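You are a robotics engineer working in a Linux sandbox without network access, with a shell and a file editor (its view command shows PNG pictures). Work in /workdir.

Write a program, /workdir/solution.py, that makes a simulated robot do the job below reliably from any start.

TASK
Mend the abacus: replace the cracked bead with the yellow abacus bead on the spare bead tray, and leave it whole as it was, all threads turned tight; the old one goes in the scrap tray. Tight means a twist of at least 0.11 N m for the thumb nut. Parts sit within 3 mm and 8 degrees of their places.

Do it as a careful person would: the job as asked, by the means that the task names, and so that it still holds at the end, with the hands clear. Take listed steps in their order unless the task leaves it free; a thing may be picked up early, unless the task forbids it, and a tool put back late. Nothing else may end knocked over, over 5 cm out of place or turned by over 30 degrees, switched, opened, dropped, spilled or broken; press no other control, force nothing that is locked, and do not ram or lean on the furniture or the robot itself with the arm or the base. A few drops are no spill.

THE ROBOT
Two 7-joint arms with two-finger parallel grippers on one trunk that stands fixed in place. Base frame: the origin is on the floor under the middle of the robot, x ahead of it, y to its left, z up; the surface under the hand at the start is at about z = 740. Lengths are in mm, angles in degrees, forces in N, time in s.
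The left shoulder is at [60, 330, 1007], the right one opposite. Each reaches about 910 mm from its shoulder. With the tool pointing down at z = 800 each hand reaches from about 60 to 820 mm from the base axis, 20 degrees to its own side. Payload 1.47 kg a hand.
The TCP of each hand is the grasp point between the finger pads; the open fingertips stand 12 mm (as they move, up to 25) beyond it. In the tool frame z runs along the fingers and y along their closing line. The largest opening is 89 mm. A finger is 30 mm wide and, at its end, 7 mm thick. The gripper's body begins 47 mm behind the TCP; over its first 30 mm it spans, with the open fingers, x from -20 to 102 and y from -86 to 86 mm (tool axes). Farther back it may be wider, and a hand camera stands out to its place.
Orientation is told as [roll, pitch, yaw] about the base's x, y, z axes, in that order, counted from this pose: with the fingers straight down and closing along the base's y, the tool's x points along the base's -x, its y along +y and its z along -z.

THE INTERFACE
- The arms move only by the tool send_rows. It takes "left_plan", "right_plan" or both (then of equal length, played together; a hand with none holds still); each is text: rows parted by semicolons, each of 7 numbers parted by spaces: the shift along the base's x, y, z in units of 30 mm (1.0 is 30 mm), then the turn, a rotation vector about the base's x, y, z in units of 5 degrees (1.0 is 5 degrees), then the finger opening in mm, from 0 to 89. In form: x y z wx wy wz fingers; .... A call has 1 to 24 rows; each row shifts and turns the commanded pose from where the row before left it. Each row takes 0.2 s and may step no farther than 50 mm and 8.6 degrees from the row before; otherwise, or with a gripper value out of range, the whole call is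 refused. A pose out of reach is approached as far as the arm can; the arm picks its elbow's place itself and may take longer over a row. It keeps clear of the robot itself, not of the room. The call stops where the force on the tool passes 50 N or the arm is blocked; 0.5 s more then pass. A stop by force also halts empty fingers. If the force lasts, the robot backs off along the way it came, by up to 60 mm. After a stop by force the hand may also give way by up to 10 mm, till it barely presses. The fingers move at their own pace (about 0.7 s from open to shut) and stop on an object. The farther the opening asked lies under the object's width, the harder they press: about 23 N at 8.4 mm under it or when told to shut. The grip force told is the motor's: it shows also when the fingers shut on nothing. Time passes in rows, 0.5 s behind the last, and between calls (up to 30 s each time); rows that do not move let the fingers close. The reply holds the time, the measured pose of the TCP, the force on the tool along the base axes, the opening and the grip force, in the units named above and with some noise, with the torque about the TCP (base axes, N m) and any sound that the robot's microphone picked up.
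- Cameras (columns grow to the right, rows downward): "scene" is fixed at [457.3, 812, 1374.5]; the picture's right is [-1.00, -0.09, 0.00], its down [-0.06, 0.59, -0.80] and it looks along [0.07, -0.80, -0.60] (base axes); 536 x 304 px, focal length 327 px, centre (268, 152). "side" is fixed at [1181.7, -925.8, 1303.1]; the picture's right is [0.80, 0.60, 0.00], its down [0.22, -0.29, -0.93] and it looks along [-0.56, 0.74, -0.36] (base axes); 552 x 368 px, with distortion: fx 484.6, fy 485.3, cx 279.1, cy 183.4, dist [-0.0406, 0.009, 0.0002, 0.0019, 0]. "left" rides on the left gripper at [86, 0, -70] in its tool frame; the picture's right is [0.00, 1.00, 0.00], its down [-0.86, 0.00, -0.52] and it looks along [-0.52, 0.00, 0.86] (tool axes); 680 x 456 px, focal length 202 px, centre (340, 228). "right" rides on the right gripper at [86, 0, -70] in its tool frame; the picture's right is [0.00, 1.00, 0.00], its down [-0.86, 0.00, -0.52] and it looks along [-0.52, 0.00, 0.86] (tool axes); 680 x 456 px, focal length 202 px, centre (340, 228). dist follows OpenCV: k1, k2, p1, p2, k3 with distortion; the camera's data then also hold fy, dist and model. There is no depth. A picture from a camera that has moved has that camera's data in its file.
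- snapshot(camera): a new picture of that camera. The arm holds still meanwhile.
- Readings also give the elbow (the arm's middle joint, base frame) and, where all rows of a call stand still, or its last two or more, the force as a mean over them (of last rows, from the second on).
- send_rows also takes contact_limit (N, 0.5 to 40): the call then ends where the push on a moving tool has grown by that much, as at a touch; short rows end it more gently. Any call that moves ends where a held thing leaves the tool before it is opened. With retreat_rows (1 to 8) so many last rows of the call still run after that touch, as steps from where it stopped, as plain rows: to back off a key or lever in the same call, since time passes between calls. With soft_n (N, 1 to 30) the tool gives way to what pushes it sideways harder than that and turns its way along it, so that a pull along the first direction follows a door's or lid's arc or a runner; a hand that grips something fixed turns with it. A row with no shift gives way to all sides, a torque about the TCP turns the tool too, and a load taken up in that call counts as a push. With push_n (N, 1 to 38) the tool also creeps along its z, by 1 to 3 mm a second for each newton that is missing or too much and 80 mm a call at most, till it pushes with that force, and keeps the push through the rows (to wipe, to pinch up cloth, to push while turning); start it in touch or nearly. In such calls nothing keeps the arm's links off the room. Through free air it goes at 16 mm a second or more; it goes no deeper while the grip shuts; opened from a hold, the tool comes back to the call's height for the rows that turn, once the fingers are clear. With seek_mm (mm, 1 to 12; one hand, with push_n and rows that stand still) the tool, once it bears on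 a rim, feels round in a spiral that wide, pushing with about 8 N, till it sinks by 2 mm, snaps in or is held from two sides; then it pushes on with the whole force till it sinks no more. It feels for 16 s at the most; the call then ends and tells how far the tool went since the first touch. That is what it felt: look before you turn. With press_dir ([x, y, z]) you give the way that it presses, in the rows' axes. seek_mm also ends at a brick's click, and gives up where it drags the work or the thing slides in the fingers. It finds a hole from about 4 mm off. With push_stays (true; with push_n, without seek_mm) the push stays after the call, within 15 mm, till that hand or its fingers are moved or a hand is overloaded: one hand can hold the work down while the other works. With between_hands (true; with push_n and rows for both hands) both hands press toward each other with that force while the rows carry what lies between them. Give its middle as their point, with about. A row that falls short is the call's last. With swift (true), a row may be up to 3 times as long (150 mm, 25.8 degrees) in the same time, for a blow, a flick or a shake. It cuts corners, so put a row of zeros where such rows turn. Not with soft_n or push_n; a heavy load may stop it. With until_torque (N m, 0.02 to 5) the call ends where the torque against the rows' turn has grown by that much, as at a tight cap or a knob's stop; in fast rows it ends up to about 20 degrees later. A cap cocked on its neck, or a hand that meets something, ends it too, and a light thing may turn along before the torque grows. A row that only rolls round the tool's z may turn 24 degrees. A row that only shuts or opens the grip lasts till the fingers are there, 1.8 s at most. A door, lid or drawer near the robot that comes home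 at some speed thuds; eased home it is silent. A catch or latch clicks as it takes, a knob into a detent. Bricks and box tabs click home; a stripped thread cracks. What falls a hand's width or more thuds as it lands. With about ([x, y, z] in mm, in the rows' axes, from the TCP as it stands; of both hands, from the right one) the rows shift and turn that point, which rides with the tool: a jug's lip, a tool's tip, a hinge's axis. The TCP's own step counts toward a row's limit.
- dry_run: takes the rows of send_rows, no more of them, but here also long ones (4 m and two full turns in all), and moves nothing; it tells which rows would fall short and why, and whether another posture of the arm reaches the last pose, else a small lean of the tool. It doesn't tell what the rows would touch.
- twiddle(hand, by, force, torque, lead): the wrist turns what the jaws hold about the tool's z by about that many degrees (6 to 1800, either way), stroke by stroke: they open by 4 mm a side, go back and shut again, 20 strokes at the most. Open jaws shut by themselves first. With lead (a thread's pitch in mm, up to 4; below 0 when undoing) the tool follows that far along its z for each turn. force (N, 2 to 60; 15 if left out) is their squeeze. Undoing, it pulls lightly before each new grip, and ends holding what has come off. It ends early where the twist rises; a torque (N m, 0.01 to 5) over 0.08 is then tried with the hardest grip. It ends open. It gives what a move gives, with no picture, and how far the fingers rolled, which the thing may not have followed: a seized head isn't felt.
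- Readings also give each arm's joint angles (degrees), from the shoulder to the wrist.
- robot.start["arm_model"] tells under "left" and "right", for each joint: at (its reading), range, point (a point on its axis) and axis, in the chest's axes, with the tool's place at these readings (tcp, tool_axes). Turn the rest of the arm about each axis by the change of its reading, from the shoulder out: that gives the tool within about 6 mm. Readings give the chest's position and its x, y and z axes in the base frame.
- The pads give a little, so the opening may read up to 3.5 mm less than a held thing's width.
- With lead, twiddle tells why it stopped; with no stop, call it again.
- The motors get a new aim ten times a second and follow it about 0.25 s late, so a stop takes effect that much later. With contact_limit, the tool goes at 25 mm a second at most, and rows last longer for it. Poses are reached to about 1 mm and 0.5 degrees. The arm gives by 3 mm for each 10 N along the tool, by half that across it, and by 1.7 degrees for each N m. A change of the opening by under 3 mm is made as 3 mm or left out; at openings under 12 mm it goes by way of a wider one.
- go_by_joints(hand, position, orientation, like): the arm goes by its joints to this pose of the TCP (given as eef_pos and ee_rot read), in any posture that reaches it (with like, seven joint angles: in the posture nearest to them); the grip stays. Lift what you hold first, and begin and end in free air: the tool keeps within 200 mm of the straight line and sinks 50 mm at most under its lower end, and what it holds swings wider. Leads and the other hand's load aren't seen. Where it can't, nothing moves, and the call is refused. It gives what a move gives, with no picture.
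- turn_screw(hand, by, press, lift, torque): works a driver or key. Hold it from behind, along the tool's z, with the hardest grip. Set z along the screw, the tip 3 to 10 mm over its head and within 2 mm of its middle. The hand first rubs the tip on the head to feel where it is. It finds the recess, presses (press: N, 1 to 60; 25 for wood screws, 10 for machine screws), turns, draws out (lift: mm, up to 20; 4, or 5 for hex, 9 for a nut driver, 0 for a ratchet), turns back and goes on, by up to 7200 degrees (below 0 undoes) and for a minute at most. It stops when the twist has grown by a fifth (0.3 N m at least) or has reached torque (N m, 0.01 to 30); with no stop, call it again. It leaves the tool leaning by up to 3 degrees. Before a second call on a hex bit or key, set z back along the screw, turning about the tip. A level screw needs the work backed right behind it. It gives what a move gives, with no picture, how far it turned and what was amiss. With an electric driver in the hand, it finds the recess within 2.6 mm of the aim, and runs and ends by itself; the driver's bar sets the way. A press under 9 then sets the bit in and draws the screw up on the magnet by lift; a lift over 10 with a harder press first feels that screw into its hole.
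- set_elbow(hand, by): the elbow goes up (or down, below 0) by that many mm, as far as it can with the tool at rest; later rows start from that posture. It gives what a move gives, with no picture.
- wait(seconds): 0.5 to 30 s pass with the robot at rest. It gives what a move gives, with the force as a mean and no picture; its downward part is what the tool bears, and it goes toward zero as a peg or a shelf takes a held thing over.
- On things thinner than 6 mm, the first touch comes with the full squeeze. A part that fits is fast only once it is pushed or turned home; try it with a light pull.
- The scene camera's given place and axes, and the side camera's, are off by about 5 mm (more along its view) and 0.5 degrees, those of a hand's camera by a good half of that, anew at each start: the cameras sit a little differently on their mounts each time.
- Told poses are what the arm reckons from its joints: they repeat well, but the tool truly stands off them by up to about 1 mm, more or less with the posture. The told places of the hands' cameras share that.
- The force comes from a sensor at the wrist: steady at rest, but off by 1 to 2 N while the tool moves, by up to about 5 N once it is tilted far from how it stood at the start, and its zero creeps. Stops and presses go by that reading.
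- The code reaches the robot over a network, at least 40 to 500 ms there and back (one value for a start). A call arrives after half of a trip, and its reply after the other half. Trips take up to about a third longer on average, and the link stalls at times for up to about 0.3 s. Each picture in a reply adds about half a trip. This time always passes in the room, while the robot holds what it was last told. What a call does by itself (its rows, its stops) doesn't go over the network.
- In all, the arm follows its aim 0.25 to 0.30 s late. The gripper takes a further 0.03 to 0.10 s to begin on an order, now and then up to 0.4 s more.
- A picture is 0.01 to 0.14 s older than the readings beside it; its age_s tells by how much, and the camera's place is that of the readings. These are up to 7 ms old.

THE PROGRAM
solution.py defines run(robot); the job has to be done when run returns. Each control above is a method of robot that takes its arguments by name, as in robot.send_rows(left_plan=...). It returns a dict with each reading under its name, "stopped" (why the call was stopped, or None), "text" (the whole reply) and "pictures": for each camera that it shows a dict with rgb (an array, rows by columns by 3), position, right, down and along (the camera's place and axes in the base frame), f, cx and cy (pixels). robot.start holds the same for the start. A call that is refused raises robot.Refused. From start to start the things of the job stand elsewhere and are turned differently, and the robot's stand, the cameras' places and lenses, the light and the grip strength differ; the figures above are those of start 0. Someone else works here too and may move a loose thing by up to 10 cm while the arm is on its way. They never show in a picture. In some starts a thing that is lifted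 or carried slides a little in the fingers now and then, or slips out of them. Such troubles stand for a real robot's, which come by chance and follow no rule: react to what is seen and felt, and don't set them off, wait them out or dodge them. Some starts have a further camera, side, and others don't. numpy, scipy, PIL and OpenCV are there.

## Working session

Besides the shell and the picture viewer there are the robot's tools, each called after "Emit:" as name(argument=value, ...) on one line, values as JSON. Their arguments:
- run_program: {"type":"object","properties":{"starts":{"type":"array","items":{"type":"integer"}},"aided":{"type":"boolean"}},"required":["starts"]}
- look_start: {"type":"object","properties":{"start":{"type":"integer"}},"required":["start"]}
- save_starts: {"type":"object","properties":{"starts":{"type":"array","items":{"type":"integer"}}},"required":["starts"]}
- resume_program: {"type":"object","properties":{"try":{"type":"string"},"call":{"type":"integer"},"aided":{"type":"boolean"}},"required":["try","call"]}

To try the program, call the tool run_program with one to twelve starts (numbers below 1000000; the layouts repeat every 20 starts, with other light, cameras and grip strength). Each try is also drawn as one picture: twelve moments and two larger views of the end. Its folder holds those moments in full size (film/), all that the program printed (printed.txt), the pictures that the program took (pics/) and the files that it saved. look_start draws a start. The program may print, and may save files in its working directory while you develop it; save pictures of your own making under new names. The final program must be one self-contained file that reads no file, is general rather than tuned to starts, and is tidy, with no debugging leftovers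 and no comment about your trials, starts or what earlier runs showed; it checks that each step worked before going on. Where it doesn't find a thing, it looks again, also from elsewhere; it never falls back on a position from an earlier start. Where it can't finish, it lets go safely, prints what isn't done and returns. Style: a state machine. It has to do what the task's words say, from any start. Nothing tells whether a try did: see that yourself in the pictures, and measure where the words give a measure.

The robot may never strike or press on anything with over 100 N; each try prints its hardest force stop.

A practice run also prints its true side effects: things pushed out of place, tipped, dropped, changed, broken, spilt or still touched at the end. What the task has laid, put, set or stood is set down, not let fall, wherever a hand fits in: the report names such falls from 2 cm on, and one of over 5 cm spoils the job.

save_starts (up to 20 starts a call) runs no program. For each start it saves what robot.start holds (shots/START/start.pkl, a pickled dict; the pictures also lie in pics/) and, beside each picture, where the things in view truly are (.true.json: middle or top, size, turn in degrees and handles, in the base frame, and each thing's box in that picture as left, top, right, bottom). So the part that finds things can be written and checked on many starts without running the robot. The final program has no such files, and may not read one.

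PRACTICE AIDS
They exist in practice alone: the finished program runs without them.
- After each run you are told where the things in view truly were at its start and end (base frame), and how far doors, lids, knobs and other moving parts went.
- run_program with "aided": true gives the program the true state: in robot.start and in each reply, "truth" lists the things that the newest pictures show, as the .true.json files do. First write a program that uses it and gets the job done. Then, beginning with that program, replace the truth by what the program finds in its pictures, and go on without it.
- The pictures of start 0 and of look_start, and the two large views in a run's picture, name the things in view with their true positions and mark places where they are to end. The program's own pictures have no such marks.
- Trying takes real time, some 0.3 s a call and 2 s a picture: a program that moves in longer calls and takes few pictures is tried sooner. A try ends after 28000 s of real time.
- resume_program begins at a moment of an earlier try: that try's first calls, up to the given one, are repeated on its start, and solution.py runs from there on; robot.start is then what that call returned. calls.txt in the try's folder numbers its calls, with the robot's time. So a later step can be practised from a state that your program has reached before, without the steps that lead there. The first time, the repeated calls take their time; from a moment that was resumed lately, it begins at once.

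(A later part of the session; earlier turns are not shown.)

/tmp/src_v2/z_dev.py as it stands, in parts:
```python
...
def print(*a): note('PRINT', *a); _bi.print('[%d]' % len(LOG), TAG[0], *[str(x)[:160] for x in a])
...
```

```bash
cd /workdir; cat src/b_view.py src/c_find.py; cat calls.py dev.py held.py
```

```text
# ---------------------------------------------------------------- pictures

def ramp(value, low, high):
    return np.clip((value - low) / (high - low), 0, 1)


def sample(image, pixels, outside=0.0):
    flat = np.clip(pixels.reshape(-1, 2), -9, 9999).astype(np.float32)
    count = len(flat)
    flat = np.vstack([flat, np.zeros((-count % 512 or 512 * (not count), 2), np.float32)]).reshape(-1, 512, 2)
    values = cv2.remap(image, flat, None, cv2.INTER_LINEAR, borderMode=cv2.BORDER_CONSTANT, borderValue=outside)
    return values.reshape(-1, *image.shape[2:])[:count].reshape(pixels.shape[:-1] + image.shape[2:])


def hidden_by(planes, eye, points, margin):
    """Which points have this convex solid, grown by margin, between themselves and the eye."""
    start = planes[:, :3] @ eye + planes[:, 3] - np.reshape(margin, (-1, 1))
    slope = (points - eye) @ planes[:, :3].T
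    slope[np.abs(slope) < 1e-9] = 1e-9
    cross = -start / slope
    enter = np.where(slope < 0, cross, 0).max(axis=1)
    leave = np.where(slope > 0, cross, 1).min(axis=1)
    return enter < np.minimum(leave, 1)


WOOD = np.array([190.0, 160.0, 117.0], np.float32)


def balanced(rgb):
    """Scaled so that the table has the same colour in every picture."""
    pixels = rgb[::3, ::3]
    r, g, b = cv2.split(pixels + 1)
    wood = (g > 70) & (r > 1.02 * g) & (r < 1.4 * g) & (g > 1.12 * b) & (g < 1.8 * b)
    return rgb * WOOD / np.median(pixels[wood], axis=0) if wood.mean() > 0.08 else rgb


class View:
    """A picture and its camera.  That of a hand also knows the tool, and how the camera sits on its mount."""

    def __init__(self, picture, mount=np.zeros(6), tool=None, gap=89.0):
        self.rgb = cv2.GaussianBlur(np.asarray(picture['rgb'], np.float32), (0, 0), 0.6)
        if tool is not None:
            self.rgb = balanced(self.rgb)
        self.told = Pose(picture['position'], np.column_stack([picture[k] for k in ('right', 'down', 'along')]))
        self.focal = np.array([picture['f'], picture.get('fy', picture['f'])], float)
        self.centre = np.array([picture['cx'], picture['cy']], float) - 0.5
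        self.dist = picture.get('dist')
        self.mount, self.tool, self.gap = mount, tool, gap
        self.colours = {}

    @property
    def camera(self):
        return self.told.nudged(self.mount)

    @cached_property
    def hand(self):
        return hand_shape(self.gap) if self.tool is not None else []

    def project(self, points, camera=None):
        """Pixels of points; what lies behind the camera lands outside the picture."""
        local = (camera or self.camera).inverse()(points)
        plane = local[..., :2] / np.maximum(local[..., 2:], 1.0)
        seen = (local[..., 2:] > 5) & (np.abs(plane).max(axis=-1, keepdims=True) < 2.5)
        if self.dist is not None:
            k1, k2, p1, p2 = self.dist[:4]
            x, y = plane[..., 0], plane[..., 1]
            r2 = x * x + y * y
            radial = 1 + k1 * r2 + k2 * r2 * r2
            plane = np.stack([x * radial + 2 * p1 * x * y + p2 * (r2 + 2 * x * x),
                              y * radial + p1 * (r2 + 2 * y * y) + 2 * p2 * x * y], axis=-1)
        return np.where(seen, self.centre + self.focal * plane, -999.0)

    def inside(self, pixels, border=1):
        height, width = self.rgb.shape[:2]
        return (pixels.min(axis=-1) > border) & (pixels[..., 0] < width - 1 - border) \
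            & (pixels[..., 1] < height - 1 - border)

    def shows(self, points, covers=()):
        """Which points are in the picture, and behind neither the hand nor the covers."""
        shown = self.inside(self.project(points), 3)
        for solids, placement in list(covers) + ([(self.hand, self.tool)] if self.hand else []):
            local, margin = placement.inverse(), 7.0 if solids is self.hand else 4.0
            for solid in solids:
                shown[shown] = ~hidden_by(solid.planes, local(self.camera.p), local(points[shown]), margin)
        return shown

    def colour(self, name):
        """How much each pixel looks like that colour, from 0 to 1."""
        if name not in self.colours:
            r, g, b = cv2.split(self.rgb + 4)
            top, low = np.maximum(np.maximum(r, g), b), np.minimum(np.minimum(r, g), b)
            self.colours[name] = {
                'red': lambda: ramp(r / np.maximum(g, b), 1.6, 2.2),
                'green': lambda: ramp(g / np.maximum(r, b), 1.08, 1.35),
                'blue': lambda: ramp(b / np.maximum(r, g), 1.1, 1.45),
                'yellow': lambda: ramp(g * g / (r * b), 1.4, 1.8) * ramp(g / r, 0.6, 0.7) * ramp(g / r, 1.1, 1.0),
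                'black': lambda: ramp(top, 130, 70) * ramp(top / low, 1.9, 1.5),
                'pale': lambda: ramp(g / b, 1.25, 1.15) * ramp(top, 50, 80),
                'warm': lambda: ramp(g / b, 1.15, 1.25),
                'grey': lambda: ramp(top / low, 1.4, 1.25),
                'wood': lambda: ramp(np.abs(r / g - 1.16), 0.15, 0.09) * ramp(np.abs(g / b - 1.33), 0.29, 0.23)
                * ramp(g, 50, 70),
            }[name]().astype(np.float32)
        return self.colours[name]


# ---------------------------------------------------------------- fitting models to edges

def along_line(points, pixels, spacing=3.0):
    """Evenly spaced points on a polyline, with its normals in the picture."""
    steps = np.diff(pixels, axis=0)
    lengths = np.linalg.norm(steps, axis=1) + 1e-9
    ends = np.cumsum(lengths)
    count = int(ends[-1] / spacing)
    marks = (np.arange(count) + 0.5) * ends[-1] / max(count, 1)
    i = np.searchsorted(ends, marks)
    share = 1 - (ends[i] - marks) / lengths[i]
    return points[i] + share[:, None] * (points[i + 1] - points[i]), steps[i, ::-1] * [1, -1] / lengths[i, None]


class Edges:
    """The visible edge points of a placed model, and the picture's edges that run beside them."""
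    STEP = 0.5

    def __init__(self, view, shape, pose, span, covers=()):
        self.view = view
        self.points, self.normals, owners = self.outline(shape, pose)
        eye, world = view.camera.p, pose(self.points)
        self.pixels = view.project(world)
        keep = view.inside(self.pixels, 4)
        others = list(covers) + ([(view.hand, view.tool)] if view.hand else [])
        for solids, placement in [(shape, pose)] + others:
            local = placement.inverse()
            for index, solid in enumerate(solids):
                margin = np.where(owners[keep] == index, -0.3, 0.6) if solids is shape else 1.5
                keep[keep] = ~hidden_by(solid.planes, local(eye), local(world[keep]), margin)
        self.points, self.normals, self.pixels = self.points[keep], self.normals[keep], self.pixels[keep]
        self.owners = owners[keep]
        self.offsets = np.arange(-span - 0.5, span + 0.6, self.STEP)
        self.contrast, self.strength = self.profiles(np.array([str(solid.colour) for solid in shape])[self.owners])

    def outline(self, shape, pose):
        found = [(np.zeros((0, 3)), np.zeros((0, 2)), np.zeros(0, int))]
        for index, solid in enumerate(shape):
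            lines = solid.lines
            if solid.colour:
                pixels = self.view.project(pose(solid.corners))
                hull = cv2.convexHull(pixels.astype(np.float32), returnPoints=False).ravel()
                lines = [solid.corners[np.append(hull, hull[0])]] if pixels.min() > -900 else []
            for line in lines:
                if len(line) == 2:
                    line = np.linspace(line[0], line[1], 12)
                pixels = self.view.project(pose(line))
                seen = pixels[:, 0] > -900
                if seen.sum() > 1:
                    points, normals = along_line(line[seen], pixels[seen])
                    found.append((points, normals, np.full(len(points), index)))
        return (np.concatenate(column) for column in zip(*found))

    def profiles(self, colours):
        """The contrast across each edge point, and how much it speaks for the model's edge (0 to 1)."""
        tangents = self.normals[:, ::-1] * [1, -1]
        across = lambda offsets: self.pixels[:, None] + offsets[:, None] * self.normals[:, None]
        slope = sum(sample(self.view.rgb, across(self.offsets + 0.5) + side * tangents[:, None])
                    - sample(self.view.rgb, across(self.offsets - 0.5) + side * tangents[:, None])
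                    for side in (-1, 0, 1)) / 3
        contrast = np.linalg.norm(slope, axis=-1) * self.view.inside(across(self.offsets), 2)
        strength = contrast ** 2 / (contrast ** 2 + 8.0 ** 2)
        for name in set(colours) - {'any', 'None'}:
            mine, image = colours == name, self.view.colour(name)
            drop = sample(image, across(self.offsets - 2)[mine]) - sample(image, across(self.offsets + 2)[mine])
            strength[mine] *= ramp(drop, 0.1, 0.4)
        return contrast, strength

    def moved(self, pose, camera=None):
        """How far the edge points lie off their first places, across the edges, with the model at pose."""
        return ((self.view.project(pose(self.points), camera) - self.pixels) * self.normals).sum(axis=1)

    @cached_property
    def peaks(self):
        """Offsets and strengths of the ridges of contrast."""
        left, mid, right = self.contrast[:, :-2], self.contrast[:, 1:-1], self.contrast[:, 2:]
        ridge = (mid >= left) & (mid > right)
        shift = 0.5 * (right - left) / np.where(ridge, 2 * mid - left - right, 1e9)
        sharp = mid / np.maximum(self.contrast.max(axis=1, keepdims=True), 1e-6)
        return self.offsets[1:-1] + self.STEP * shift, self.strength[:, 1:-1] * ridge * np.sqrt(sharp)

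    def nearest(self, moved, width):
        """The likeliest picture edge for each point: how far off it lies, and its weight."""
        offsets, strength = self.peaks
        miss = offsets - moved[:, None]
        weight = strength / (1 + (miss / width) ** 2) ** 2
        best = np.arange(len(moved)), weight.argmax(axis=1)
        return miss[best], weight[best]

    def agreement(self):
        """For each point, whether the picture has an edge there."""
        miss, weight = self.nearest(np.zeros(len(self.points)), 1.0)
        return (np.abs(miss) < 1.0) & (weight > 0.12)


def capture(views, shape, pose, reach, swing, covers=(), axes=(0, 1, 5)):
    """The best of all poses within reach (mm, along two axes) and swing (degrees, about one) of the given one."""
    radius = max(np.abs(solid.corners[:, :2]).max() for solid in shape)
    shifts = np.linspace(-reach, reach, 21)
    grid = np.stack(np.meshgrid(shifts, shifts, np.linspace(-swing, swing, 13 if swing else 1)), -1).reshape(-1, 3)
    score = np.zeros(len(grid))
    for view in views:
        scale = view.focal[0] / max(np.linalg.norm(view.camera.p - pose.p) - 150, 90)
        edges = Edges(view, shape, pose, int(min(30, 3 + scale * (reach + radius * np.radians(swing)))), covers)
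        rates = np.array([edges.moved(pose.nudged(np.eye(6)[axis])) for axis in axes])
        offsets, strength = edges.peaks
        if not len(offsets):
            continue
        spread = max(1.5, scale * reach / 10) / Edges.STEP
        ridges = cv2.GaussianBlur(strength.astype(np.float32), (0, 0), spread, sigmaY=1e-3)
        bins = np.rint((grid @ rates - edges.offsets[1]) / Edges.STEP).astype(int)
        score += ridges[np.arange(len(ridges)), np.clip(bins, 0, ridges.shape[1] - 1)].sum(axis=1)
    return pose.nudged(grid[score.argmax()] @ np.eye(6)[list(axes)]) if score.any() else pose


def settle(edge_sets, place, doubt, start=None, widths=(2.0, 1.5, 1.0, 0.7, 0.5, 0.5)):
    """Robust least squares over the edge points.  place(values, view) gives the model's pose and the camera's;
    doubt is the spread that the values are expected to have round zero."""
    values = np.zeros(len(doubt)) if start is None else np.array(start, float)
    free = np.flatnonzero(doubt)
    for width in widths:
        normal, gradient = np.diag(4.0 / doubt[free] ** 2), -4.0 * values[free] / doubt[free] ** 2
        for edges in edge_sets:
            moved = edges.moved(*place(values, edges.view))
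            rates = np.array([edges.moved(*place(values + 0.01 * np.eye(len(values))[axis], edges.view)) - moved
                              for axis in free]) / 0.01
            miss, weight = edges.nearest(moved, width)
            normal += (rates * weight) @ rates.T
            gradient += (rates * weight) @ miss
        values[free] += np.linalg.solve(normal, gradient)
    return values


def fit(views, shape, pose, doubt, covers=()):
    """Refine a pose that is nearly right.  Also tells what share of the model's edges the pictures show."""
    values, doubt = np.zeros(6), np.array(doubt, float)
    for span in (5, 3):
        edge_sets = [Edges(view, shape, pose.nudged(values), span, covers) for view in views]
        values = settle(edge_sets, lambda step, view: (pose.nudged(step), None), doubt, values)
    pose = pose.nudged(values)
    return pose, support(views, shape, pose, covers)


def support(views, shape, pose, covers=()):
    agree = np.concatenate([Edges(view, shape, pose, 2, covers).agreement() for view in views])
    return agree.sum() / max(len(agree), 8)


def calibrate(views, shape, pose):
    """Find how a hand's camera sits on its mount, from several views of one thing.  None if they disagree."""
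    own = [fit([view], shape, capture([view], shape, pose, 8, 3), (5, 5, 3, 1, 1, 3)) for view in views]
    edge_sets = [Edges(view, shape, found, 2) for view, (found, share) in zip(views, own) if share > 0.5]
    if len(edge_sets) < 4:
        return None
    place = lambda values, view: (pose.nudged(values[:6]), view.told.nudged(values[6:]))
    doubt = np.array([20, 20, 1, 0, 0, 10, 4, 4, 4, 0.6, 0.6, 0.6])
    values = settle(edge_sets, place, doubt, widths=(20, 10, 5, 3, 2, 1, 0.7))
    for _ in range(2):
        for view in views:
            view.mount = values[6:]
        values = settle([Edges(view, shape, pose.nudged(values[:6]), 3) for view in views], place, doubt, values)
    pose = pose.nudged(values[:6])
    if min(support([view], shape, pose) for view in views) < 0.5:
        return None
    return values[6:], pose


# ---------------------------------------------------------------- finding things

class Grid:
    """Cells on the table, as a picture whose columns follow x and whose rows follow y."""

    def __init__(self, xs, ys, cell):
        self.origin, self.cell = np.array([xs[0], ys[0]], float), cell
        self.xy = np.stack(np.meshgrid(np.arange(*xs, cell), np.arange(*ys, cell)), axis=-1).astype(float)

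    @staticmethod
    def around(point, reach, cell):
        return Grid((point[0] - reach, point[0] + reach), (point[1] - reach, point[1] + reach), cell)

    def points(self, z):
        return np.dstack([self.xy, np.full(self.xy.shape[:2], z)])

    def read(self, layer, points, outside=0.0):
        return sample(layer, (np.asarray(points)[..., :2] - self.origin) / self.cell, outside)
< truncated lines 294-353 >
..._mean(layer - 3 * red * (colour != 'red'), 0, radius) - 2 * grid.ring_mean(layer, 1.5 * radius, 2 * radius)
    return grid.peaks(lambda yaw: score, [0.0], 0.45, 1.6 * radius)


def search_bar(view, grid, covers, colour):
    """Rough poses of a bar of that colour, from its five dark holes, which also match a hole or two further on."""
    points = grid.points(TABLE + BAR_HEIGHT)
    pixels, shown = view.project(points), view.shows(points, covers)
    light = sample(view.rgb, pixels).mean(axis=-1)
    holes = grid.blurred(ramp(light / (cv2.erode(light, grid.ring(9, 11)) + 1), 0.97, 0.85) * shown, 1.2)
    face = grid.ring_mean(sample(view.colour(colour), pixels) * shown, 0, 8)

    def score_at(yaw):
        along = towards(yaw + 90)
        return np.mean([grid.slid(holes, y * along) for y in (-POST_Y, -ROD_PITCH, 0, ROD_PITCH, POST_Y)], axis=0) \
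            * np.mean([grid.slid(face - holes, y * along) for y in (-72, -25, 25, 72)], axis=0)

    return [pose.nudged([0, slip, 0, 0, 0, 0]) for pose in grid.peaks(score_at, np.arange(-90, 90, 2.5), 0.3, 70)[:2]
            for slip in (0, -47, 47, -94, 94)]


def search_scrap_tray(view, covers):
    """The middle of the grey tray that stands free on the table, or None.  Its walls are darker than its floor."""
    grid = Grid.around(view.camera.p, 1.1 * (view.camera.p[2] - TABLE), 3.0)
    points = grid.points(TABLE + 15)
    pixels, shown = view.project(points), view.shows(points, covers)
    grey, wood = (sample(view.colour(colour), pixels) * shown for colour in ('grey', 'wood'))
    light, wood_around = sample(view.rgb, pixels)[..., 1], grid.ring_mean(wood, 80, 100)
    floor, walls = (grid.ring_mean(light, *radii) * wood_around / (grid.ring_mean(light * wood, 80, 100) + 1)
                    for radii in ((0, 35), (45, 57)))
    free = wood_around > 0.8 * grid.ring_mean(shown, 80, 100)
    likely = (grid.ring_mean(shown, 0, 80) > 0.97) & (grid.ring_mean(grey, 0, 45) > 0.55) \
        & (floor > 0.68) & (floor < 1.15) & (walls < 0.88)
    peaks = grid.peaks(lambda yaw: grid.blurred(shown - wood, 32) * free * (walls > 0.45), [0.0], 0.65, 100)
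    return next((pose.p for pose in peaks if grid.read(likely.astype(np.float32), pose.p) > 0.5), None)


class TableMap:
    """How high things stand on the table, as far as the hands' cameras tell."""
    LOW, TALL, ABACUS = 30, 75, 198

    def __init__(self):
        self.grid = Grid((150, 1050), (-750, 1000), 4.0)
        self.height = np.full(self.grid.xy.shape[:2], self.TALL, np.uint8)
        self.votes_for_table = np.zeros(self.height.shape)

    def update(self, view, abacus, covers, parts):
        """Enter what a view shows; the abacus and the known parts are left out."""
        points = self.grid.points(TABLE)
        near = np.linalg.norm(self.grid.xy - view.camera.p[:2], axis=-1) < 1.2 * (view.camera.p[2] - TABLE)
        shown, open_air = np.zeros_like(near), np.zeros_like(near)
        shown[near] = view.shows(points[near], covers)
        shown = cv2.erode(shown.astype(np.uint8), np.ones((5, 5))) > 0
        open_air[shown] = view.shows(points[shown], parts)
        pixels = view.project(points)
        light = self.grid.blurred(np.log(sample(view.rgb, pixels) + 6), 2.5)
        edge = np.hypot(*(cv2.Sobel(light, -1, *order) for order in ((1, 0), (0, 1)))).max(axis=-1) > 0.8
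        foreign = sample(view.colour('wood'), pixels) < 0.5
        tall = cv2.morphologyEx((foreign & (sample(view.colour('pale'), pixels) < 0.5)).astype(np.uint8),
                                cv2.MORPH_OPEN, np.ones((3, 3))) > 0
        busy = (edge | foreign) & ~(cv2.dilate((shown & ~open_air).astype(np.uint8), np.ones((5, 5))) > 0)
        _, labels, sizes, _ = cv2.connectedComponentsWithStats(busy.astype(np.uint8))
        busy &= sizes[labels, cv2.CC_STAT_AREA] > 25
        self.height[shown] = (busy * np.where(tall, self.TALL, self.LOW))[shown]
        self.votes_for_table[shown] += np.where(busy, -2, 1)[shown]
        self.grid.paint(self.height, abacus(box_corners((-56, 56), (-126, 126), (0,))), 0)

    def table_top(self):
        """The outline of the wide stretches of bare wood."""
        bare = cv2.morphologyEx((self.votes_for_table > 0).astype(np.uint8), cv2.MORPH_OPEN, np.ones((13, 13)))
        _, labels, sizes, _ = cv2.connectedComponentsWithStats(bare)
        wide = (bare > 0) & (sizes[labels, cv2.CC_STAT_AREA] > 1500)
        top = np.zeros_like(self.height)
        if wide.any():
            self.grid.paint(top, self.grid.xy[wide], 1)
        return top

    def room(self, abacus, outlines, tray=None):
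        """The free space between the things seen, the abacus and the outlines; a tray at that point is left out."""
        grid, top = self.grid, self.table_top()
        height = self.height * cv2.erode(top, np.ones((5, 5)))
        if tray is not None:
            height[(np.linalg.norm(grid.xy - tray[:2], axis=-1) < 95) & (height == self.LOW)] = 0
        for outline in outlines:
            grid.paint(height, outline, self.LOW)
        if abacus is not None:
            grid.paint(height, abacus(box_corners((-46, 46), (-118, 118), (0,))), self.ABACUS)
        distance = lambda free: cv2.distanceTransform(free.astype(np.uint8), cv2.DIST_L2, 5).clip(0, 99) * grid.cell
        return Room(grid, distance(top), {level: distance(height < level)
                                          for level in (self.LOW, self.TALL, self.ABACUS)})


class Room:
    """Distances to the table's edge, and to the things that reach each level."""

    def __init__(self, grid, to_edge, to_things):
        self.grid, self.to_edge, self.to_things = grid, to_edge, to_things

    def clearance(self, points, places):
        """For each place, how far these points, set down there, stay from all things that reach their height."""
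        least = np.full(len(places), 99.0)
        for level, distance in self.to_things.items():
            low = points[points[:, 2] < level + 6]
            if len(low):
                least = np.minimum(least, self.grid.read(distance, places[:, None] + low, 99.0).min(axis=1))
        return least

    def inland(self, points, places):
        """For each place, how far these points stay from the table's edge."""
        return self.grid.read(self.to_edge, places[:, None] + points).min(axis=1)
import sys,pickle,numpy as np
np.set_printoptions(precision=1,suppress=True,linewidth=220)
L=pickle.load(open(f'runs/{sys.argv[1]}/log.pkl','rb')); a,b=int(sys.argv[2]),int(sys.argv[3])
for n in range(a,min(b,len(L))+1):
    k=L[n-1]; A=k['args']; h='right' if 'right_plan' in A or A.get('hand')=='right' or A.get('camera')=='right' else 'left'
    if k['control']=='wait': h=hh
    hh=h; r=k['read']; s=''
    if k['control']=='send_rows':
        R=np.array([[float(x) for x in q.split()] for q in A[h+'_plan'].split(';')]); s='%dr d%s w%s g%.0f'%(len(R),R[:,:3].sum(0)*30,R[:,3:6].sum(0)*5,R[-1,6])
    o={x:y for x,y in A.items() if x not in('left_plan','right_plan','camera','hand','like','position','orientation')}
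    print(n,k['control'][:4],s,o or '','->',np.array(r[h+'_eef_pos']),np.array(r[h+'_ee_rot']),'F',np.array(r[h+'_contact_force']),'Tz%.2f'%r[h+'_wrist_torque'][2],'gap',r[h+'_finger_gap'],np.array(r[h+'_joint angles']).round().astype(int) if len(sys.argv)>4 else '',(k['reply']['stopped'] or '')[:110])
import pickle,glob,json,os,sys,time
import numpy as np, cv2
exec(compile(''.join(open(f).read() for f in sorted(glob.glob('/workdir/src/[a-y]_*.py'))),'all','exec'))
def toolpose(rd,h):
    return Pose(rd[h+'_eef_pos'],Rotation.from_euler('xyz',rd[h+'_ee_rot'],degrees=True).as_matrix()@np.diag([-1.,1,-1]))
def load(run,mount=np.zeros(6)):
    out=[]
    for s in pickle.load(open(f'/workdir/runs/{run}/shots.pkl','rb')):
        h=s['cam']; v=View(s['pic'],mount,toolpose(s['read'],h),s['read'][h+'_finger_gap']) if h in('left','right') else View(s['pic'])
        v.tag=s['tag']; v.read=s['read']; v.raw=s['pic']['rgb']; out.append(v)
    return out
def overlay(v,items,sc=3,pad=25,box=None,hand=False,text=''):
    im=cv2.resize(np.ascontiguousarray(getattr(v,'raw',v.rgb.astype('u1'))),None,fx=sc,fy=sc,interpolation=cv2.INTER_CUBIC); P=[]
    for it in items:
        e=Edges(v,it[0],it[1],2,*it[2:]); ok=e.agreement() if len(e.points) else []
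        for p,o in zip(e.pixels,ok):
            cv2.circle(im,tuple(int(round(a)) for a in (p+.5)*sc-.5),1,(0,255,0) if o else (255,0,255),-1)
        P.append(e.pixels)
    if hand:
        for s in v.hand:
            px=v.project(v.tool(np.vstack([np.linspace(a,b,8) for a in s.corners for b in s.corners]))); px=px[px[:,0]>-900]
            if len(px): cv2.polylines(im,[cv2.convexHull(((px+.5)*sc).astype('i4'))],True,(0,255,255),1)
    if box is None:
        P=np.vstack(P); 
        box=(max(0,P[:,0].min()-pad),max(0,P[:,1].min()-pad),P[:,0].max()+pad,P[:,1].max()+pad) if len(P) else (0,0,680,456)
    l,t,r,b=[int(a*sc) for a in box]; im=im[t:b,l:r].copy()
    cv2.putText(im,getattr(v,'tag','')+' '+text,(3,14),0,0.5,(0,255,255),1); return im
def sheet(ims,width=1900,name='a'):
    rows=[[]]; w=0
    for i in ims:
        i=i[:,:width]
        if w+i.shape[1]>width: rows.append([]); w=0
        rows[-1].append(i); w+=i.shape[1]
    H=[max(i.shape[0] for i in r) for r in rows]; W=np.zeros((sum(H),max(sum(i.shape[1] for i in r) for r in rows),3),'u1'); y=0
    for r,h in zip(rows,H):
        x=0
        for i in r: W[y:y+i.shape[0],x:x+i.shape[1]]=i if i.ndim==3 else i[...,None]; x+=i.shape[1]
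        y+=h
    cv2.imwrite(f'/workdir/v/{name}.png',W[...,::-1])
def truth_abacus(rd):
    t=[t for t in rd['truth'] if t['name']=='abacus base'][0]
    return Pose.upright([*t['centre'][:2],740],t['yaw']+90)
np.set_printoptions(precision=2,suppress=True,linewidth=200)
def start_views(s):
    d=pickle.load(open(f'/workdir/shots/{s}/start.pkl','rb')); out={}
    for c,p in d['pictures'].items():
        v=View(p,np.zeros(6),toolpose(d,c),89) if c in('left','right') else View(p); v.raw=p['rgb']; v.tag=f'{s}{c}'; out[c]=v
    T=[t for f in glob.glob(f'/workdir/shots/{s}/pics/*.true.json') for t in json.load(open(f))['things']]
    return out,T
sh=lambda S,y,z:[s.shifted(np.array([0,y,z],float)) for s in S]
FULL=frame_shape()+bead_shape('yellow',0,78)+sh(bar_shape(4.3,7),0,BEAM_SEAT)+sum([bead_shape('red',y,126) for y in(-50,0,50)],[])+sh(bar_shape(3.6,3.6),0,RAIL_SEAT)+sh(nut_shape(),0,170)
def readlog(run): return pickle.load(open(f'/workdir/runs/{run}/log.pkl','rb'))
def logviews(run,tags=None,mount=None):
    L=readlog(run); F=sorted(glob.glob(f'/workdir/runs/{run}/pics/*.json'),key=lambda f:int(os.path.basename(f).split('_')[0])); M={}
    for f in F:
        j=json.load(open(f)); M[(tuple(np.round(j['position'],1)),j.get('age_s'))]=f[:-4]+'png'
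    out=[]
    for n,k in enumerate(L):
        if k['control']!='snapshot' or (tags and not any(t in k['tag'] for t in tags)): continue
        for c,p in k['pics'].items():
            f=M.get((tuple(np.round(p['position'],1)),p.get('age_s')))
            if f is None: continue
            rgb=cv2.imread(f)[...,::-1]; p={**p,'rgb':rgb}
            v=View(p,k['mounts'].get(c,np.zeros(6)) if mount is None else mount,toolpose(k['read'],c),k['read'][c+'_finger_gap']) if c in('left','right') else View(p)
            v.raw=rgb; v.tag=f"{n+1} {k['tag']}"; v.read=k['read']; v.n=n+1; out.append(v)
    return out
def bench_at(L,n):
    k=L[n-1]; b=Bench(); P=lambda t: None if t is None else Pose(*t); s=k['bench']
    b.abacus=P(s['abacus']); b.scrap_tray=s['tray']
    for p,(pl,pose,ih,seat,spot) in zip(b.parts,s['parts']):
        p.place=Place[pl]; p.pose=P(pose); p.in_hand=P(ih); p.seat=seat; p.spot=P(spot)
    return b
_VC={}
def shot(run,n):
    if run not in _VC:
        M={}
        for f in glob.glob(f'/workdir/runs/{run}/pics/*.json'):
            if f.endswith('true.json'): continue
            j=json.load(open(f)); M.setdefault((tuple(np.round(j['position'],1)),j.get('age_s')),[]).append(f[:-4]+'png')
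        _VC[run]=(readlog(run),M)
    L,M=_VC[run]; k=L[n-1]
    (c,p),=k['pics'].items(); rgb=cv2.imread(sorted(M[(tuple(np.round(p['position'],1)),p.get('age_s'))])[0])[...,::-1]; p={**p,'rgb':rgb}
    v=View(p,k['mounts'].get(c,np.zeros(6)),toolpose(k['read'],c),k['read'][c+'_finger_gap']) if c in('left','right') else View(p)
    v.raw=rgb; v.tag=f"{run[-2:]}/{n} {k['tag']}"; v.read=k['read']; v.n=n; v.truth=k['reply'].get('truth')
    return v,bench_at(L,n)
def snaps(run,a=0,b=10**9):
    if run not in _VC: shot(run,next(i+1 for i,k in enumerate(readlog(run)) if k['control']=='snapshot'))
    return [i+1 for i,k in enumerate(_VC[run][0]) if k['control']=='snapshot' and a<=i+1<=b]
def show(run,ns,sc=1,name='a',marks=True,box=(0,0,680,456),width=2100):
    ims=[]
    for n in ns:
        v,b=shot(run,n); it=[]
        if marks and v.tool is not None and b.abacus is not None: it=[(b.abacus_shape(),b.abacus,b.load(v))]+b.load(v)
        ims.append(overlay(v,it,sc,box=box,hand=marks and v.tool is not None))
    sheet(ims,width,name)
def mapim(b,sc=1.5,extra=()):
    Rm=b.room(); im=np.dstack([255-b.map.height*3]*3).astype('u1'); im[Rm.to_edge==0]=im[Rm.to_edge==0]//2+np.array([0,0,90],'u1'); im[Rm.to_things[198]==0]=(255,0,0)
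    for p in b.parts:
        if p.spot is not None: b.map.grid.paint(im,p.outline(p.spot),(0,150,0))
    if b.scrap_tray is not None: b.map.grid.paint(im,b.scrap_tray+circle(8,0,0),(255,0,255))
    for pts in extra: b.map.grid.paint(im,pts,(255,150,0))
    return cv2.resize(np.ascontiguousarray(im.swapaxes(0,1)[::-1,::-1][20:200]),None,fx=sc,fy=sc)
def surveyed(run,upto=26):
    ns=snaps(run,0,upto); vb=[shot(run,n) for n in ns]; b=vb[-1][1]
    for v,bb in vb[1:]:
        if v.tag.split()[1].startswith('survey'):
            v.mount=vb[-1][0].mount; b.chart(v)
    return b,[v for v,_ in vb]
import sys,re,glob
for d in sorted(glob.glob(f'runs/{sys.argv[1]}*')):
    cur=''; out=[]; rows=[]
    def flush():
        if not out: return
        vs=[o for o in out if o!='SLIP']
        if 'SLIP' in out or (vs and (max(v[1] for v in vs)-min(v[1] for v in vs)>1.8 or max(v[0] for v in vs)-min(v[0] for v in vs)>2.5 or max(abs(v[2]) for v in vs)>2 or min(v[3] for v in vs)<9)):
            rows.append(cur+' '+' '.join(o if o=='SLIP' else '(%.0f %.0f r%.0f b%.0f)'%o[:4] for o in out)[:170])
    for l in open(d+'/notes.txt'):
        m=re.match(r'\[(\d+) (\d+)s\] +(.*)',l)
        if not m: continue
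        t=m.group(3)
        if t.startswith('==') and any(k in t for k in('take_off','pick_up','unscrew')):
            flush(); cur=m.group(1)+' '+t[3:].split(' wall')[0].replace(' red bead','').replace('take_off','off').replace('pick_up','up').replace(' left','').replace(' right',''); out=[]
        if t.startswith('measure_held'):
            v=[float(x) for x in re.findall(r'-?\d+\.?\d*',t)]
            out.append((v[0],v[2],v[3],v[6],v[7]))
        if 'slipped' in t: out.append('SLIP')
    flush(); print(d[-9:], ' | '.join(rows[:6]))
```

```bash
cd /workdir; python3 calls.py 015_start68 56 100 | cut -c1-220; sed -n 1,200p runs/015_start68/notes.txt | grep -n -E "measure_abacus|PRINT|==" | cut -c1-140 | head -50
```

```text
56 send 6r d[0. 0. 8.] w[0. 0. 0.] g0 {'contact_limit': 2.5} -> [571.6  39.1 945.9] [  0.1  -0.4 -59.5] F [ 0.6 -0.4 -2.7] Tz0.00 gap 27.5  stopped in row 4 (left hand): the force on the tool changed by as much as was as
57 send 1r d[0.  0.  0.6] w[0. 0. 0.] g0  -> [571.9  39.1 946. ] [  0.   -0.3 -59.5] F [ 0.5 -0.5 -2.9] Tz0.00 gap 27.5  
58 send 1r d[0. 0. 0.] w[0. 0. 0.] g39  -> [571.8  39.2 946.9] [  0.   -0.3 -59.5] F [-0.4  0.   0.1] Tz-0.01 gap 38.0  
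59 send 13r d[0.  0.  0.1] w[   0.    0. -300.] g39  -> [571.6  38.9 947.3] [0.1 0.  0.4] F [-0.3 -0.3  0.2] Tz-0.02 gap 38.0  
60 send 1r d[0. 0. 0.] w[0. 0. 0.] g0  -> [571.6  40.1 947. ] [0.2 0.  0.5] F [-0.2  2.7  0.2] Tz-0.01 gap 27.5  
61 send 13r d[0.  0.  0.8] w[  0.   0. 300.] g0  -> [571.2  38.8 947.7] [ -0.2   0.1 -59.4] F [-0.3  1.1 -3. ] Tz-0.02 gap 27.5  
62 send 6r d[0. 0. 8.] w[0. 0. 0.] g0 {'contact_limit': 2.5} -> [570.8  38.3 947.6] [ -0.2   0.  -59.4] F [-1.8 -0.8 -1.5] Tz-0.01 gap 27.5  stopped in row 3 (left hand): the force on the tool changed by as much as was a
63 send 1r d[ 0.   0.  -0.2] w[0. 0. 0.] g0  -> [570.7  38.4 947.6] [ -0.2  -0.1 -59.4] F [-2.2 -1.5  0.2] Tz-0.03 gap 27.5  
64 send 1r d[0. 0. 0.] w[0. 0. 0.] g39  -> [571.7  38.8 947.7] [ -0.2  -0.1 -59.4] F [-0.3  0.2  0. ] Tz0.01 gap 38.0  
65 send 13r d[0.  0.  0.1] w[   0.    0. -300.] g39  -> [570.9  38.9 947.2] [0.1 0.  0.4] F [-0.1  0.2 -0.3] Tz-0.01 gap 38.0  
66 send 1r d[0. 0. 0.] w[0. 0. 0.] g0  -> [570.8  38.3 947.5] [ 0.1 -0.1  0.4] F [-0.2 -2.1  0.7] Tz-0.01 gap 27.5  
67 send 13r d[0.  0.  0.8] w[  0.   0. 300.] g0  -> [571.5  38.3 949. ] [ -0.2  -0.2 -59.4] F [-2.  -1.8  0.8] Tz-0.01 gap 27.5  
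68 send 6r d[0. 0. 8.] w[0. 0. 0.] g0 {'contact_limit': 2.5} -> [571.3  38.8 950.8] [ -0.1  -0.2 -59.5] F [-0.1 -0.6  1.7] Tz0.00 gap 27.5  stopped in row 3 (left hand): the force on the tool changed by as much as was as
69 send 1r d[ 0.   0.  -2.5] w[0. 0. 0.] g0  -> [571.4  38.6 950.6] [ -0.3  -0.2 -59.6] F [-3.2 -0.8  5.7] Tz0.00 gap 27.5  
70 send 1r d[0. 0. 0.] w[0. 0. 0.] g39  -> [571.2  38.7 950.5] [ -0.2  -0.1 -59.5] F [-0.3 -0.1  0.1] Tz0.00 gap 38.0  
71 send 14r d[ 0.  0. -2.] w[   0.    0. -300.] g39  -> [571.1  38.4 944.7] [ 0.2 -0.1  0.4] F [-0.8  0.   0. ] Tz-0.01 gap 38.0  
72 send 1r d[0. 0. 0.] w[0. 0. 0.] g0  -> [571.4  38.5 945. ] [ 0.1 -0.1  0.5] F [ 0.  -1.6  0.3] Tz0.00 gap 27.5  
73 send 13r d[0.  0.  0.8] w[  0.   0. 300.] g0  -> [571.4  38.  946.7] [ -0.2  -0.2 -59.3] F [-2.  -1.4  0.8] Tz0.00 gap 27.5  
74 send 6r d[0. 0. 8.] w[0. 0. 0.] g0 {'contact_limit': 2.5} -> [571.3  39.5 948.7] [ -0.1  -0.2 -59.4] F [ 0.1 -0.4  1. ] Tz0.00 gap 27.5  stopped in row 4 (left hand): the force on the tool changed by as much as was as
75 send 1r d[ 0.   0.  -1.5] w[0. 0. 0.] g0  -> [571.3  38.5 947.8] [ -0.1  -0.3 -59.5] F [ 0.3 -1.5  2.4] Tz0.00 gap 27.5  
76 send 1r d[0. 0. 0.] w[0. 0. 0.] g39  -> [571.2  38.7 946.8] [ -0.1  -0.3 -59.5] F [-0.2  0.   0.2] Tz0.00 gap 38.0  
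77 send 14r d[0.  0.  1.7] w[   0.    0. -300.] g39  -> [571.1  38.7 949.1] [0.1 0.  0.2] F [-0.4  0.  -0.2] Tz0.00 gap 38.0  
78 send 1r d[0. 0. 0.] w[0. 0. 0.] g0  -> [571.   38.1 949. ] [0.1 0.1 0.6] F [-2.5 -0.9  0.5] Tz-0.02 gap 27.5  
79 send 13r d[0.  0.  0.8] w[  0.   0. 300.] g0  -> [571.   38.7 949.4] [  0.   -0.1 -59.5] F [0.4 0.  0.3] Tz0.00 gap 27.5  
80 send 6r d[0. 0. 8.] w[0. 0. 0.] g0 {'contact_limit': 2.5} -> [571.8  39.1 957.4] [ -0.1  -0.1 -59.4] F [-0.4 -0.1  0.3] Tz0.00 gap 27.5  
81 send 2r d[0.  0.  5.5] w[0. 0. 0.] g0 {'contact_limit': np.float64(3.0)} -> [572.   38.8 963. ] [ -0.1  -0.1 -59.4] F [-0.5  0.2  0. ] Tz-0.01 gap 27.5  
82 send 1r d[ 0.   0.  21.8] w[0. 0. 0.] g0  -> [571.   39.1 985. ] [ -0.1  -0.1 -59.5] F [-0.7 -0.2 -0.1] Tz0.01 gap 27.5  
83 send 8r d[-91.7 117.5   0. ] w[  0.   -0.  -60.5] g0  -> [479.4 156.3 984.4] [   0.    -0.3 -120.1] F [-0.4 -0.2  0.2] Tz0.01 gap 27.5  
84 snap   -> [479.4 156.3 984.4] [   0.    -0.3 -120.1] F [-0.4 -0.2  0.2] Tz0.01 gap 27.5  
85 send 3r d[ 0.   0.  85.2] w[0. 0. 0.] g0  -> [ 479.4  156.7 1070.1] [  -0.1   -0.3 -120. ] F [-0.3  0.   0.3] Tz-0.01 gap 27.5  
86 go_b   -> [ 460.9  182.1 1069.8] [  0.    0.3 160. ] F [-0.4  0.   0.2] Tz0.00 gap 27.5  
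87 send 11r d[ 27.7 -10.3 -84.8] w[-0.1  0.3 80.1] g0  -> [487.6 171.6 984.7] [  -0.1   -0.3 -120.1] F [-0.4  0.1  0.2] Tz0.00 gap 27.5  
88 send 5r d[   0.3    0.1 -166.8] w[ 0.1 -0.1  0.1] g0  -> [488.6 172.3 817.8] [   0.    -0.4 -120.3] F [-0.3  0.  -0.2] Tz0.00 gap 27.5  
89 send 8r d[  0.   -0.2 -35.9] w[0. 0. 0.] g0 {'contact_limit': np.float64(3.0)} -> [488.2 172.1 782.2] [  -0.1   -0.4 -120.3] F [-0.3  0.2  0.2] Tz0.00 gap 27.5  
90 send 10r d[  0.   0. -23.] w[0. 0. 0.] g0 {'contact_limit': 3.0} -> [488.9 172.  772.3] [   0.    -0.4 -120.3] F [-0.2 -0.1  0.5] Tz0.01 gap 27.5  stopped in row 7 (left hand): the force on the tool changed by as much
91 send 1r d[0. 0. 0.] w[0. 0. 0.] g44  -> [488.8 172.  772.3] [   0.    -0.4 -120.3] F [-0.2 -0.2  0.3] Tz0.01 gap 44.0  
92 send 5r d[ 0.  0. 22.] w[0. 0. 0.] g44 {'contact_limit': np.float64(3.0)} -> [488.1 172.1 794.6] [   0.    -0.4 -120.3] F [-0.4  0.   0.1] Tz-0.01 gap 44.0  
93 send 5r d[  0.    0.  165.7] w[0. 0. 0.] g44  -> [488.4 172.7 960. ] [   0.    -0.3 -120.2] F [0.  0.  0.1] Tz0.00 gap 44.0  
94 send 1r d[0. 0. 0.] w[0. 0. 0.] g46  -> [488.7 172.5 959.9] [  -0.1   -0.3 -120.3] F [-0.4  0.2  0.3] Tz0.00 gap 44.0  
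95 send 1r d[ 0.  0. 25.] w[0. 0. 0.] g46  -> [488.5 172.4 984.9] [  -0.1   -0.3 -120.2] F [-0.3  0.5  0.1] Tz0.00 gap 47.2  
96 send 23r d[  83.3 -133.2    0. ] w[  -0.1   -0.1 -178.3] g46  -> [571.6  38.8 985.2] [ 0.1 -0.1 61.6] F [-0.4  0.1  0.5] Tz0.00 gap 47.2  
97 send 1r d[ 0.1  0.1 -9.1] w[-0. -0.  0.] g46  -> [571.5  38.9 976.2] [ 0.1 -0.1 61.8] F [-0.3  0.   0.2] Tz-0.01 gap 47.2  
98 snap   -> [571.5  38.9 976.2] [ 0.1 -0.1 61.8] F [-0.3  0.   0.2] Tz-0.01 gap 47.2  
99 send 1r d[0.  0.  8.8] w[0. 0. 0.] g46  -> [570.9  38.7 984.7] [ 0.1 -0.1 61.8] F [-0.1  0.1  0.4] Tz0.00 gap 47.2  
100 send 12r d[ 0.6  0.2 55.1] w[-13.2  -3.9  88.6] g46  -> [ 570.9   38.7 1039.9] [ -0.1  15.  150.5] F [-0.3  0.4 -0.7] Tz-0.01 gap 47.2  
1:[0 0s] == find_abacus: None wall 0
2:[4 8s]    measure_abacus True [569.4  40.1 740.3] -27.9 s0.78
3:[4 8s] == survey: left wall 12
4:[5 8s]    measure_abacus True [569.7  40.1 740.3] -27.9 s0.81
10:[22 38s] == unscrew:thumb nut left wall 58
11:[26 46s]    measure_abacus True [571.7  38.9 739.8] -28.3 s0.84
12:[28 48s]    measure_abacus True [572.   39.2 740. ] -28.4 s0.85
14:[31 51s]    measure_abacus True [571.9  39.1 740. ] -28.4 s0.85
41:[81 146s] == park:thumb nut left wall 1009
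46:[93 167s] == take_off:top rail left wall 1043
47:[98 175s]    measure_abacus False [571.9  39.1 740. ] -28.4 s0.23
48:[98 175s] PRINT take_off: the abacus has moved
49:[98 175s] == recover:top rail left wall 1055
50:[99 176s] == find_abacus: left wall 1057
51:[101 179s]    measure_abacus False [571.9  39.1 740. ] -28.4 s0.23
52:[105 180s]    measure_abacus True [570.2  40.8 740.1] 178.3 s0.82
53:[105 180s] == take_off:top rail left wall 1066
54:[108 184s]    measure_abacus True [570.1  40.8 740.1] 178.3 s0.97
55:[110 185s]    measure_abacus True [570.1  40.7 740. ] 178.3 s0.96
57:[113 188s]    measure_abacus True [570.   40.6 740.5] 178.3 s0.95
60:[116 191s] == park:top rail left wall 1105
65:[126 207s] == take_off:first red bead left wall 1146
66:[131 213s]    measure_abacus True [570.   40.8 740.1] 178.5 s0.91
68:[134 216s]    measure_abacus True [570.2  40.8 740.6] 178.5 s0.94
70:[137 219s]    measure_abacus True [570.2  40.8 740.5] 178.5 s0.87
73:[140 224s] == perch:first red bead left wall 1193
79:[150 242s] == take_off:second red bead left wall 1227
80:[154 248s]    measure_abacus True [569.9  40.5 740.3] 178.5 s0.94
82:[157 250s]    measure_abacus True [569.7  40.7 740.6] 178.5 s0.92
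84:[160 254s]    measure_abacus True [569.9  41.2 740.5] 178.6 s0.86
87:[163 259s] == perch:second red bead left wall 1287
93:[173 275s] == take_off:third red bead left wall 1323
94:[177 280s]    measure_abacus True [569.3  40.9 740. ] 178.6 s0.94
96:[180 283s]    measure_abacus True [569.5  40.7 740.5] 178.5 s0.97
98:[183 287s]    measure_abacus True [569.5  40.7 740.4] 178.5 s0.94
101:[186 292s] == perch:third red bead left wall 1363
107:[196 308s] == take_off:beam left wall 1397
108:[201 314s]    measure_abacus True [569.7  40.9 740.1] 178.5 s0.96
110:[204 317s]    measure_abacus True [569.9  40.4 740.4] 178.4 s0.93
112:[207 321s]    measure_abacus True [569.7  41.2 740.4] 178.4 s0.91
115:[210 326s] == park:beam left wall 1455
120:[220 341s] == take_off:cracked bead left wall 1488
121:[225 348s]    measure_abacus True [569.7  40.7 739.8] 178.4 s0.87
123:[228 353s]    measure_abacus True [569.4  40.6 739.7] 178.3 s0.89
126:[232 357s]    measure_abacus True [569.3  40.4 740.6] 178.3 s0.86
129:[236 365s] == scrap:cracked bead left wall 1581
137:[249 381s] == pick_up:spare bead left wall 1616
144:[262 397s] == put_on:spare bead left wall 1643
146:[266 403s]    measure_abacus True [569.6  41.2 739.8] 178.4 s0.88
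148:[268 404s]    measure_abacus True [569.1  41.3 739.8] 178.3 s0.86
```

```bash
cd /workdir; python3 calls.py 015_start68 30 56 | cut -c1-200; ls runs/015_start68 runs/015_start68/film; ls runs | tail -30
```

```text
30 send 6r d[  0.2   0.2 -23. ] w[0. 0. 0.] g44 {'contact_limit': np.float64(3.0)} -> [571.8  39.1 942. ] [0.1 0.1 0.6] F [-0.4  0.   0. ] Tz0.00 gap 44.0  
31 snap   -> [571.8  39.1 942. ] [0.1 0.1 0.6] F [-0.4  0.   0. ] Tz0.00 gap 44.0  
32 send 1r d[0. 0. 0.] w[0. 0. 0.] g0  -> [571.7  38.9 942.1] [0.1 0.1 0.6] F [-0.1 -0.7  0.1] Tz0.01 gap 27.5  
33 send 13r d[0.  0.  0.8] w[  0.   0. 300.] g0  -> [571.3  39.5 942.5] [  0.1   0.1 -59.2] F [ 0.   3.  -0.3] Tz-0.03 gap 27.5  
34 send 1r d[0. 0. 0.] w[0. 0. 0.] g39  -> [571.5  39.  942.5] [  0.    0.1 -59.5] F [-0.2  0.3  0. ] Tz0.00 gap 38.0  
35 send 13r d[0.  0.  0.3] w[   0.    0. -300.] g39  -> [571.6  38.3 943. ] [ 0.1 -0.2  0.2] F [-0.4  0.   0.6] Tz-0.01 gap 38.0  
36 send 1r d[0. 0. 0.] w[0. 0. 0.] g0  -> [571.4  38.8 942.9] [ 0.1 -0.2  0.2] F [-1.1 -0.1  0.6] Tz-0.02 gap 27.5  
37 send 13r d[0.  0.  0.8] w[  0.   0. 300.] g0  -> [571.3  38.3 943.2] [  0.1  -0.1 -59.5] F [-1.7 -0.7 -0.4] Tz0.01 gap 27.5  
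38 send 1r d[0. 0. 0.] w[0. 0. 0.] g39  -> [571.1  39.2 944.4] [  0.   -0.1 -59.5] F [-0.3  0.1  0.2] Tz0.00 gap 38.0  
39 send 13r d[ 0.   0.  -0.7] w[   0.    0. -300.] g39  -> [570.9  39.  943.2] [0.  0.2 0.3] F [-0.2  0.5  0.3] Tz-0.01 gap 38.0  
40 send 1r d[0. 0. 0.] w[0. 0. 0.] g0  -> [571.3  37.9 943.7] [-0.1  0.   0.3] F [ 0.2 -2.6  1.3] Tz-0.02 gap 27.5  
41 send 13r d[0.  0.  0.8] w[  0.   0. 300.] g0  -> [571.1  37.2 943.9] [  0.   -0.2 -59.3] F [-0.7 -2.1 -0.4] Tz-0.01 gap 27.5  
42 send 1r d[0. 0. 0.] w[0. 0. 0.] g39  -> [571.4  39.3 943.9] [  0.   -0.2 -59.3] F [-0.3 -0.1  0.2] Tz0.00 gap 38.0  
43 send 13r d[0.  0.  0.6] w[   0.    0. -300.] g39  -> [572.   38.9 944.8] [0.1 0.1 0.2] F [-0.2  0.1  0.2] Tz0.01 gap 38.0  
44 send 1r d[0. 0. 0.] w[0. 0. 0.] g0  -> [571.5  37.3 945. ] [0.1 0.1 0.1] F [-0.3 -2.5  0.3] Tz-0.02 gap 27.5  
45 send 13r d[0.  0.  0.8] w[  0.   0. 300.] g0  -> [571.1  37.4 945.4] [  0.   -0.2 -59.4] F [-0.9 -2.6 -0.8] Tz0.01 gap 27.5  
46 send 1r d[0. 0. 0.] w[0. 0. 0.] g39  -> [571.7  38.9 945.3] [  0.   -0.2 -59.4] F [-0.4  0.   0.1] Tz-0.01 gap 38.0  
47 send 13r d[0. 0. 0.] w[   0.    0. -300.] g39  -> [570.8  38.7 945.8] [ 0.2 -0.1  0.2] F [-0.3  0.2  0. ] Tz-0.01 gap 38.0  
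48 send 1r d[0. 0. 0.] w[0. 0. 0.] g0  -> [571.5  37.8 946.3] [ 0.1 -0.2  0.2] F [ 0.5 -2.2  0.8] Tz-0.01 gap 27.5  
49 send 13r d[0.  0.  0.8] w[  0.   0. 300.] g0  -> [570.5  37.7 946.5] [  0.    0.  -59.2] F [-1.6 -2.7 -0.5] Tz-0.01 gap 27.5  
50 send 6r d[0. 0. 8.] w[0. 0. 0.] g0 {'contact_limit': 2.5} -> [570.6  38.8 946.6] [  0.    0.2 -59.2] F [-1.1 -0.1 -2. ] Tz0.01 gap 27.5  stopped in row 3 (left hand): the force on the tool changed 
51 send 1r d[ 0.   0.  -1.3] w[0. 0. 0.] g0  -> [571.1  38.5 946.5] [ -0.1   0.2 -59.3] F [-2.6 -1.1  1.4] Tz0.02 gap 27.5  
52 send 1r d[0. 0. 0.] w[0. 0. 0.] g39  -> [571.1  38.5 945.8] [ -0.2  -0.3 -59.3] F [-0.4  0.3  0.4] Tz0.00 gap 38.0  
53 send 13r d[0.  0.  0.4] w[   0.    0. -300.] g39  -> [571.5  38.8 945.6] [ 0.1 -0.1  0.2] F [-0.3  0.1 -0.1] Tz-0.02 gap 38.0  
54 send 1r d[0. 0. 0.] w[0. 0. 0.] g0  -> [571.7  39.8 945.5] [ 0.2 -0.1  0.3] F [-0.4  2.4  0.3] Tz0.00 gap 27.5  
55 send 13r d[0.  0.  0.8] w[  0.   0. 300.] g0  -> [571.2  38.6 946.1] [  0.   -0.3 -59.3] F [-0.5 -1.2 -3.7] Tz-0.01 gap 27.5  
56 send 6r d[0. 0. 8.] w[0. 0. 0.] g0 {'contact_limit': 2.5} -> [571.6  39.1 945.9] [  0.1  -0.4 -59.5] F [ 0.6 -0.4 -2.7] Tz0.00 gap 27.5  stopped in row 4 (left hand): the force on the tool changed 
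runs/015_start68:
calls.txt
film
film.png
log.pkl
notes.txt
pics
printed.txt
solution.py

runs/015_start68/film:
00_0s.png
01_38s.png
02_76s.png
03_101s.png
04_143s.png
05_201s.png
06_279s.png
07_387s.png
08_534s.png
09_626s.png
10_734s.png
11_823s.png
011_start47
011_start50
011_start53
011_start54
012_start40
012_start41
012_start42
012_start43
012_start44
012_start46
012_start47
012_start50
012_start53
012_start54
012_start55
012_start58
013_start55
014_start55
015_start62
015_start63
015_start65
015_start68
015_start69
015_start71
015_start72
015_start74
015_start76
015_start77
015_start78
015_start79
```

```bash
cd /workdir; python3 - <<'E'
import cv2,glob,numpy as np
F=sorted(glob.glob('runs/015_start68/film/*.png'))[:6]
ims=[cv2.imread(f) for f in F]; print(ims[0].shape)
ims=[cv2.putText(cv2.resize(i,(640,int(640*i.shape[0]/i.shape[1]))),f[-10:],(5,20),0,0.6,(0,255,255),2) for i,f in zip(ims,F)]
cv2.imwrite('v/a.png',np.vstack([np.hstack(ims[:3]),np.hstack(ims[3:])]))
E
```

```text
(400, 640, 3)
```

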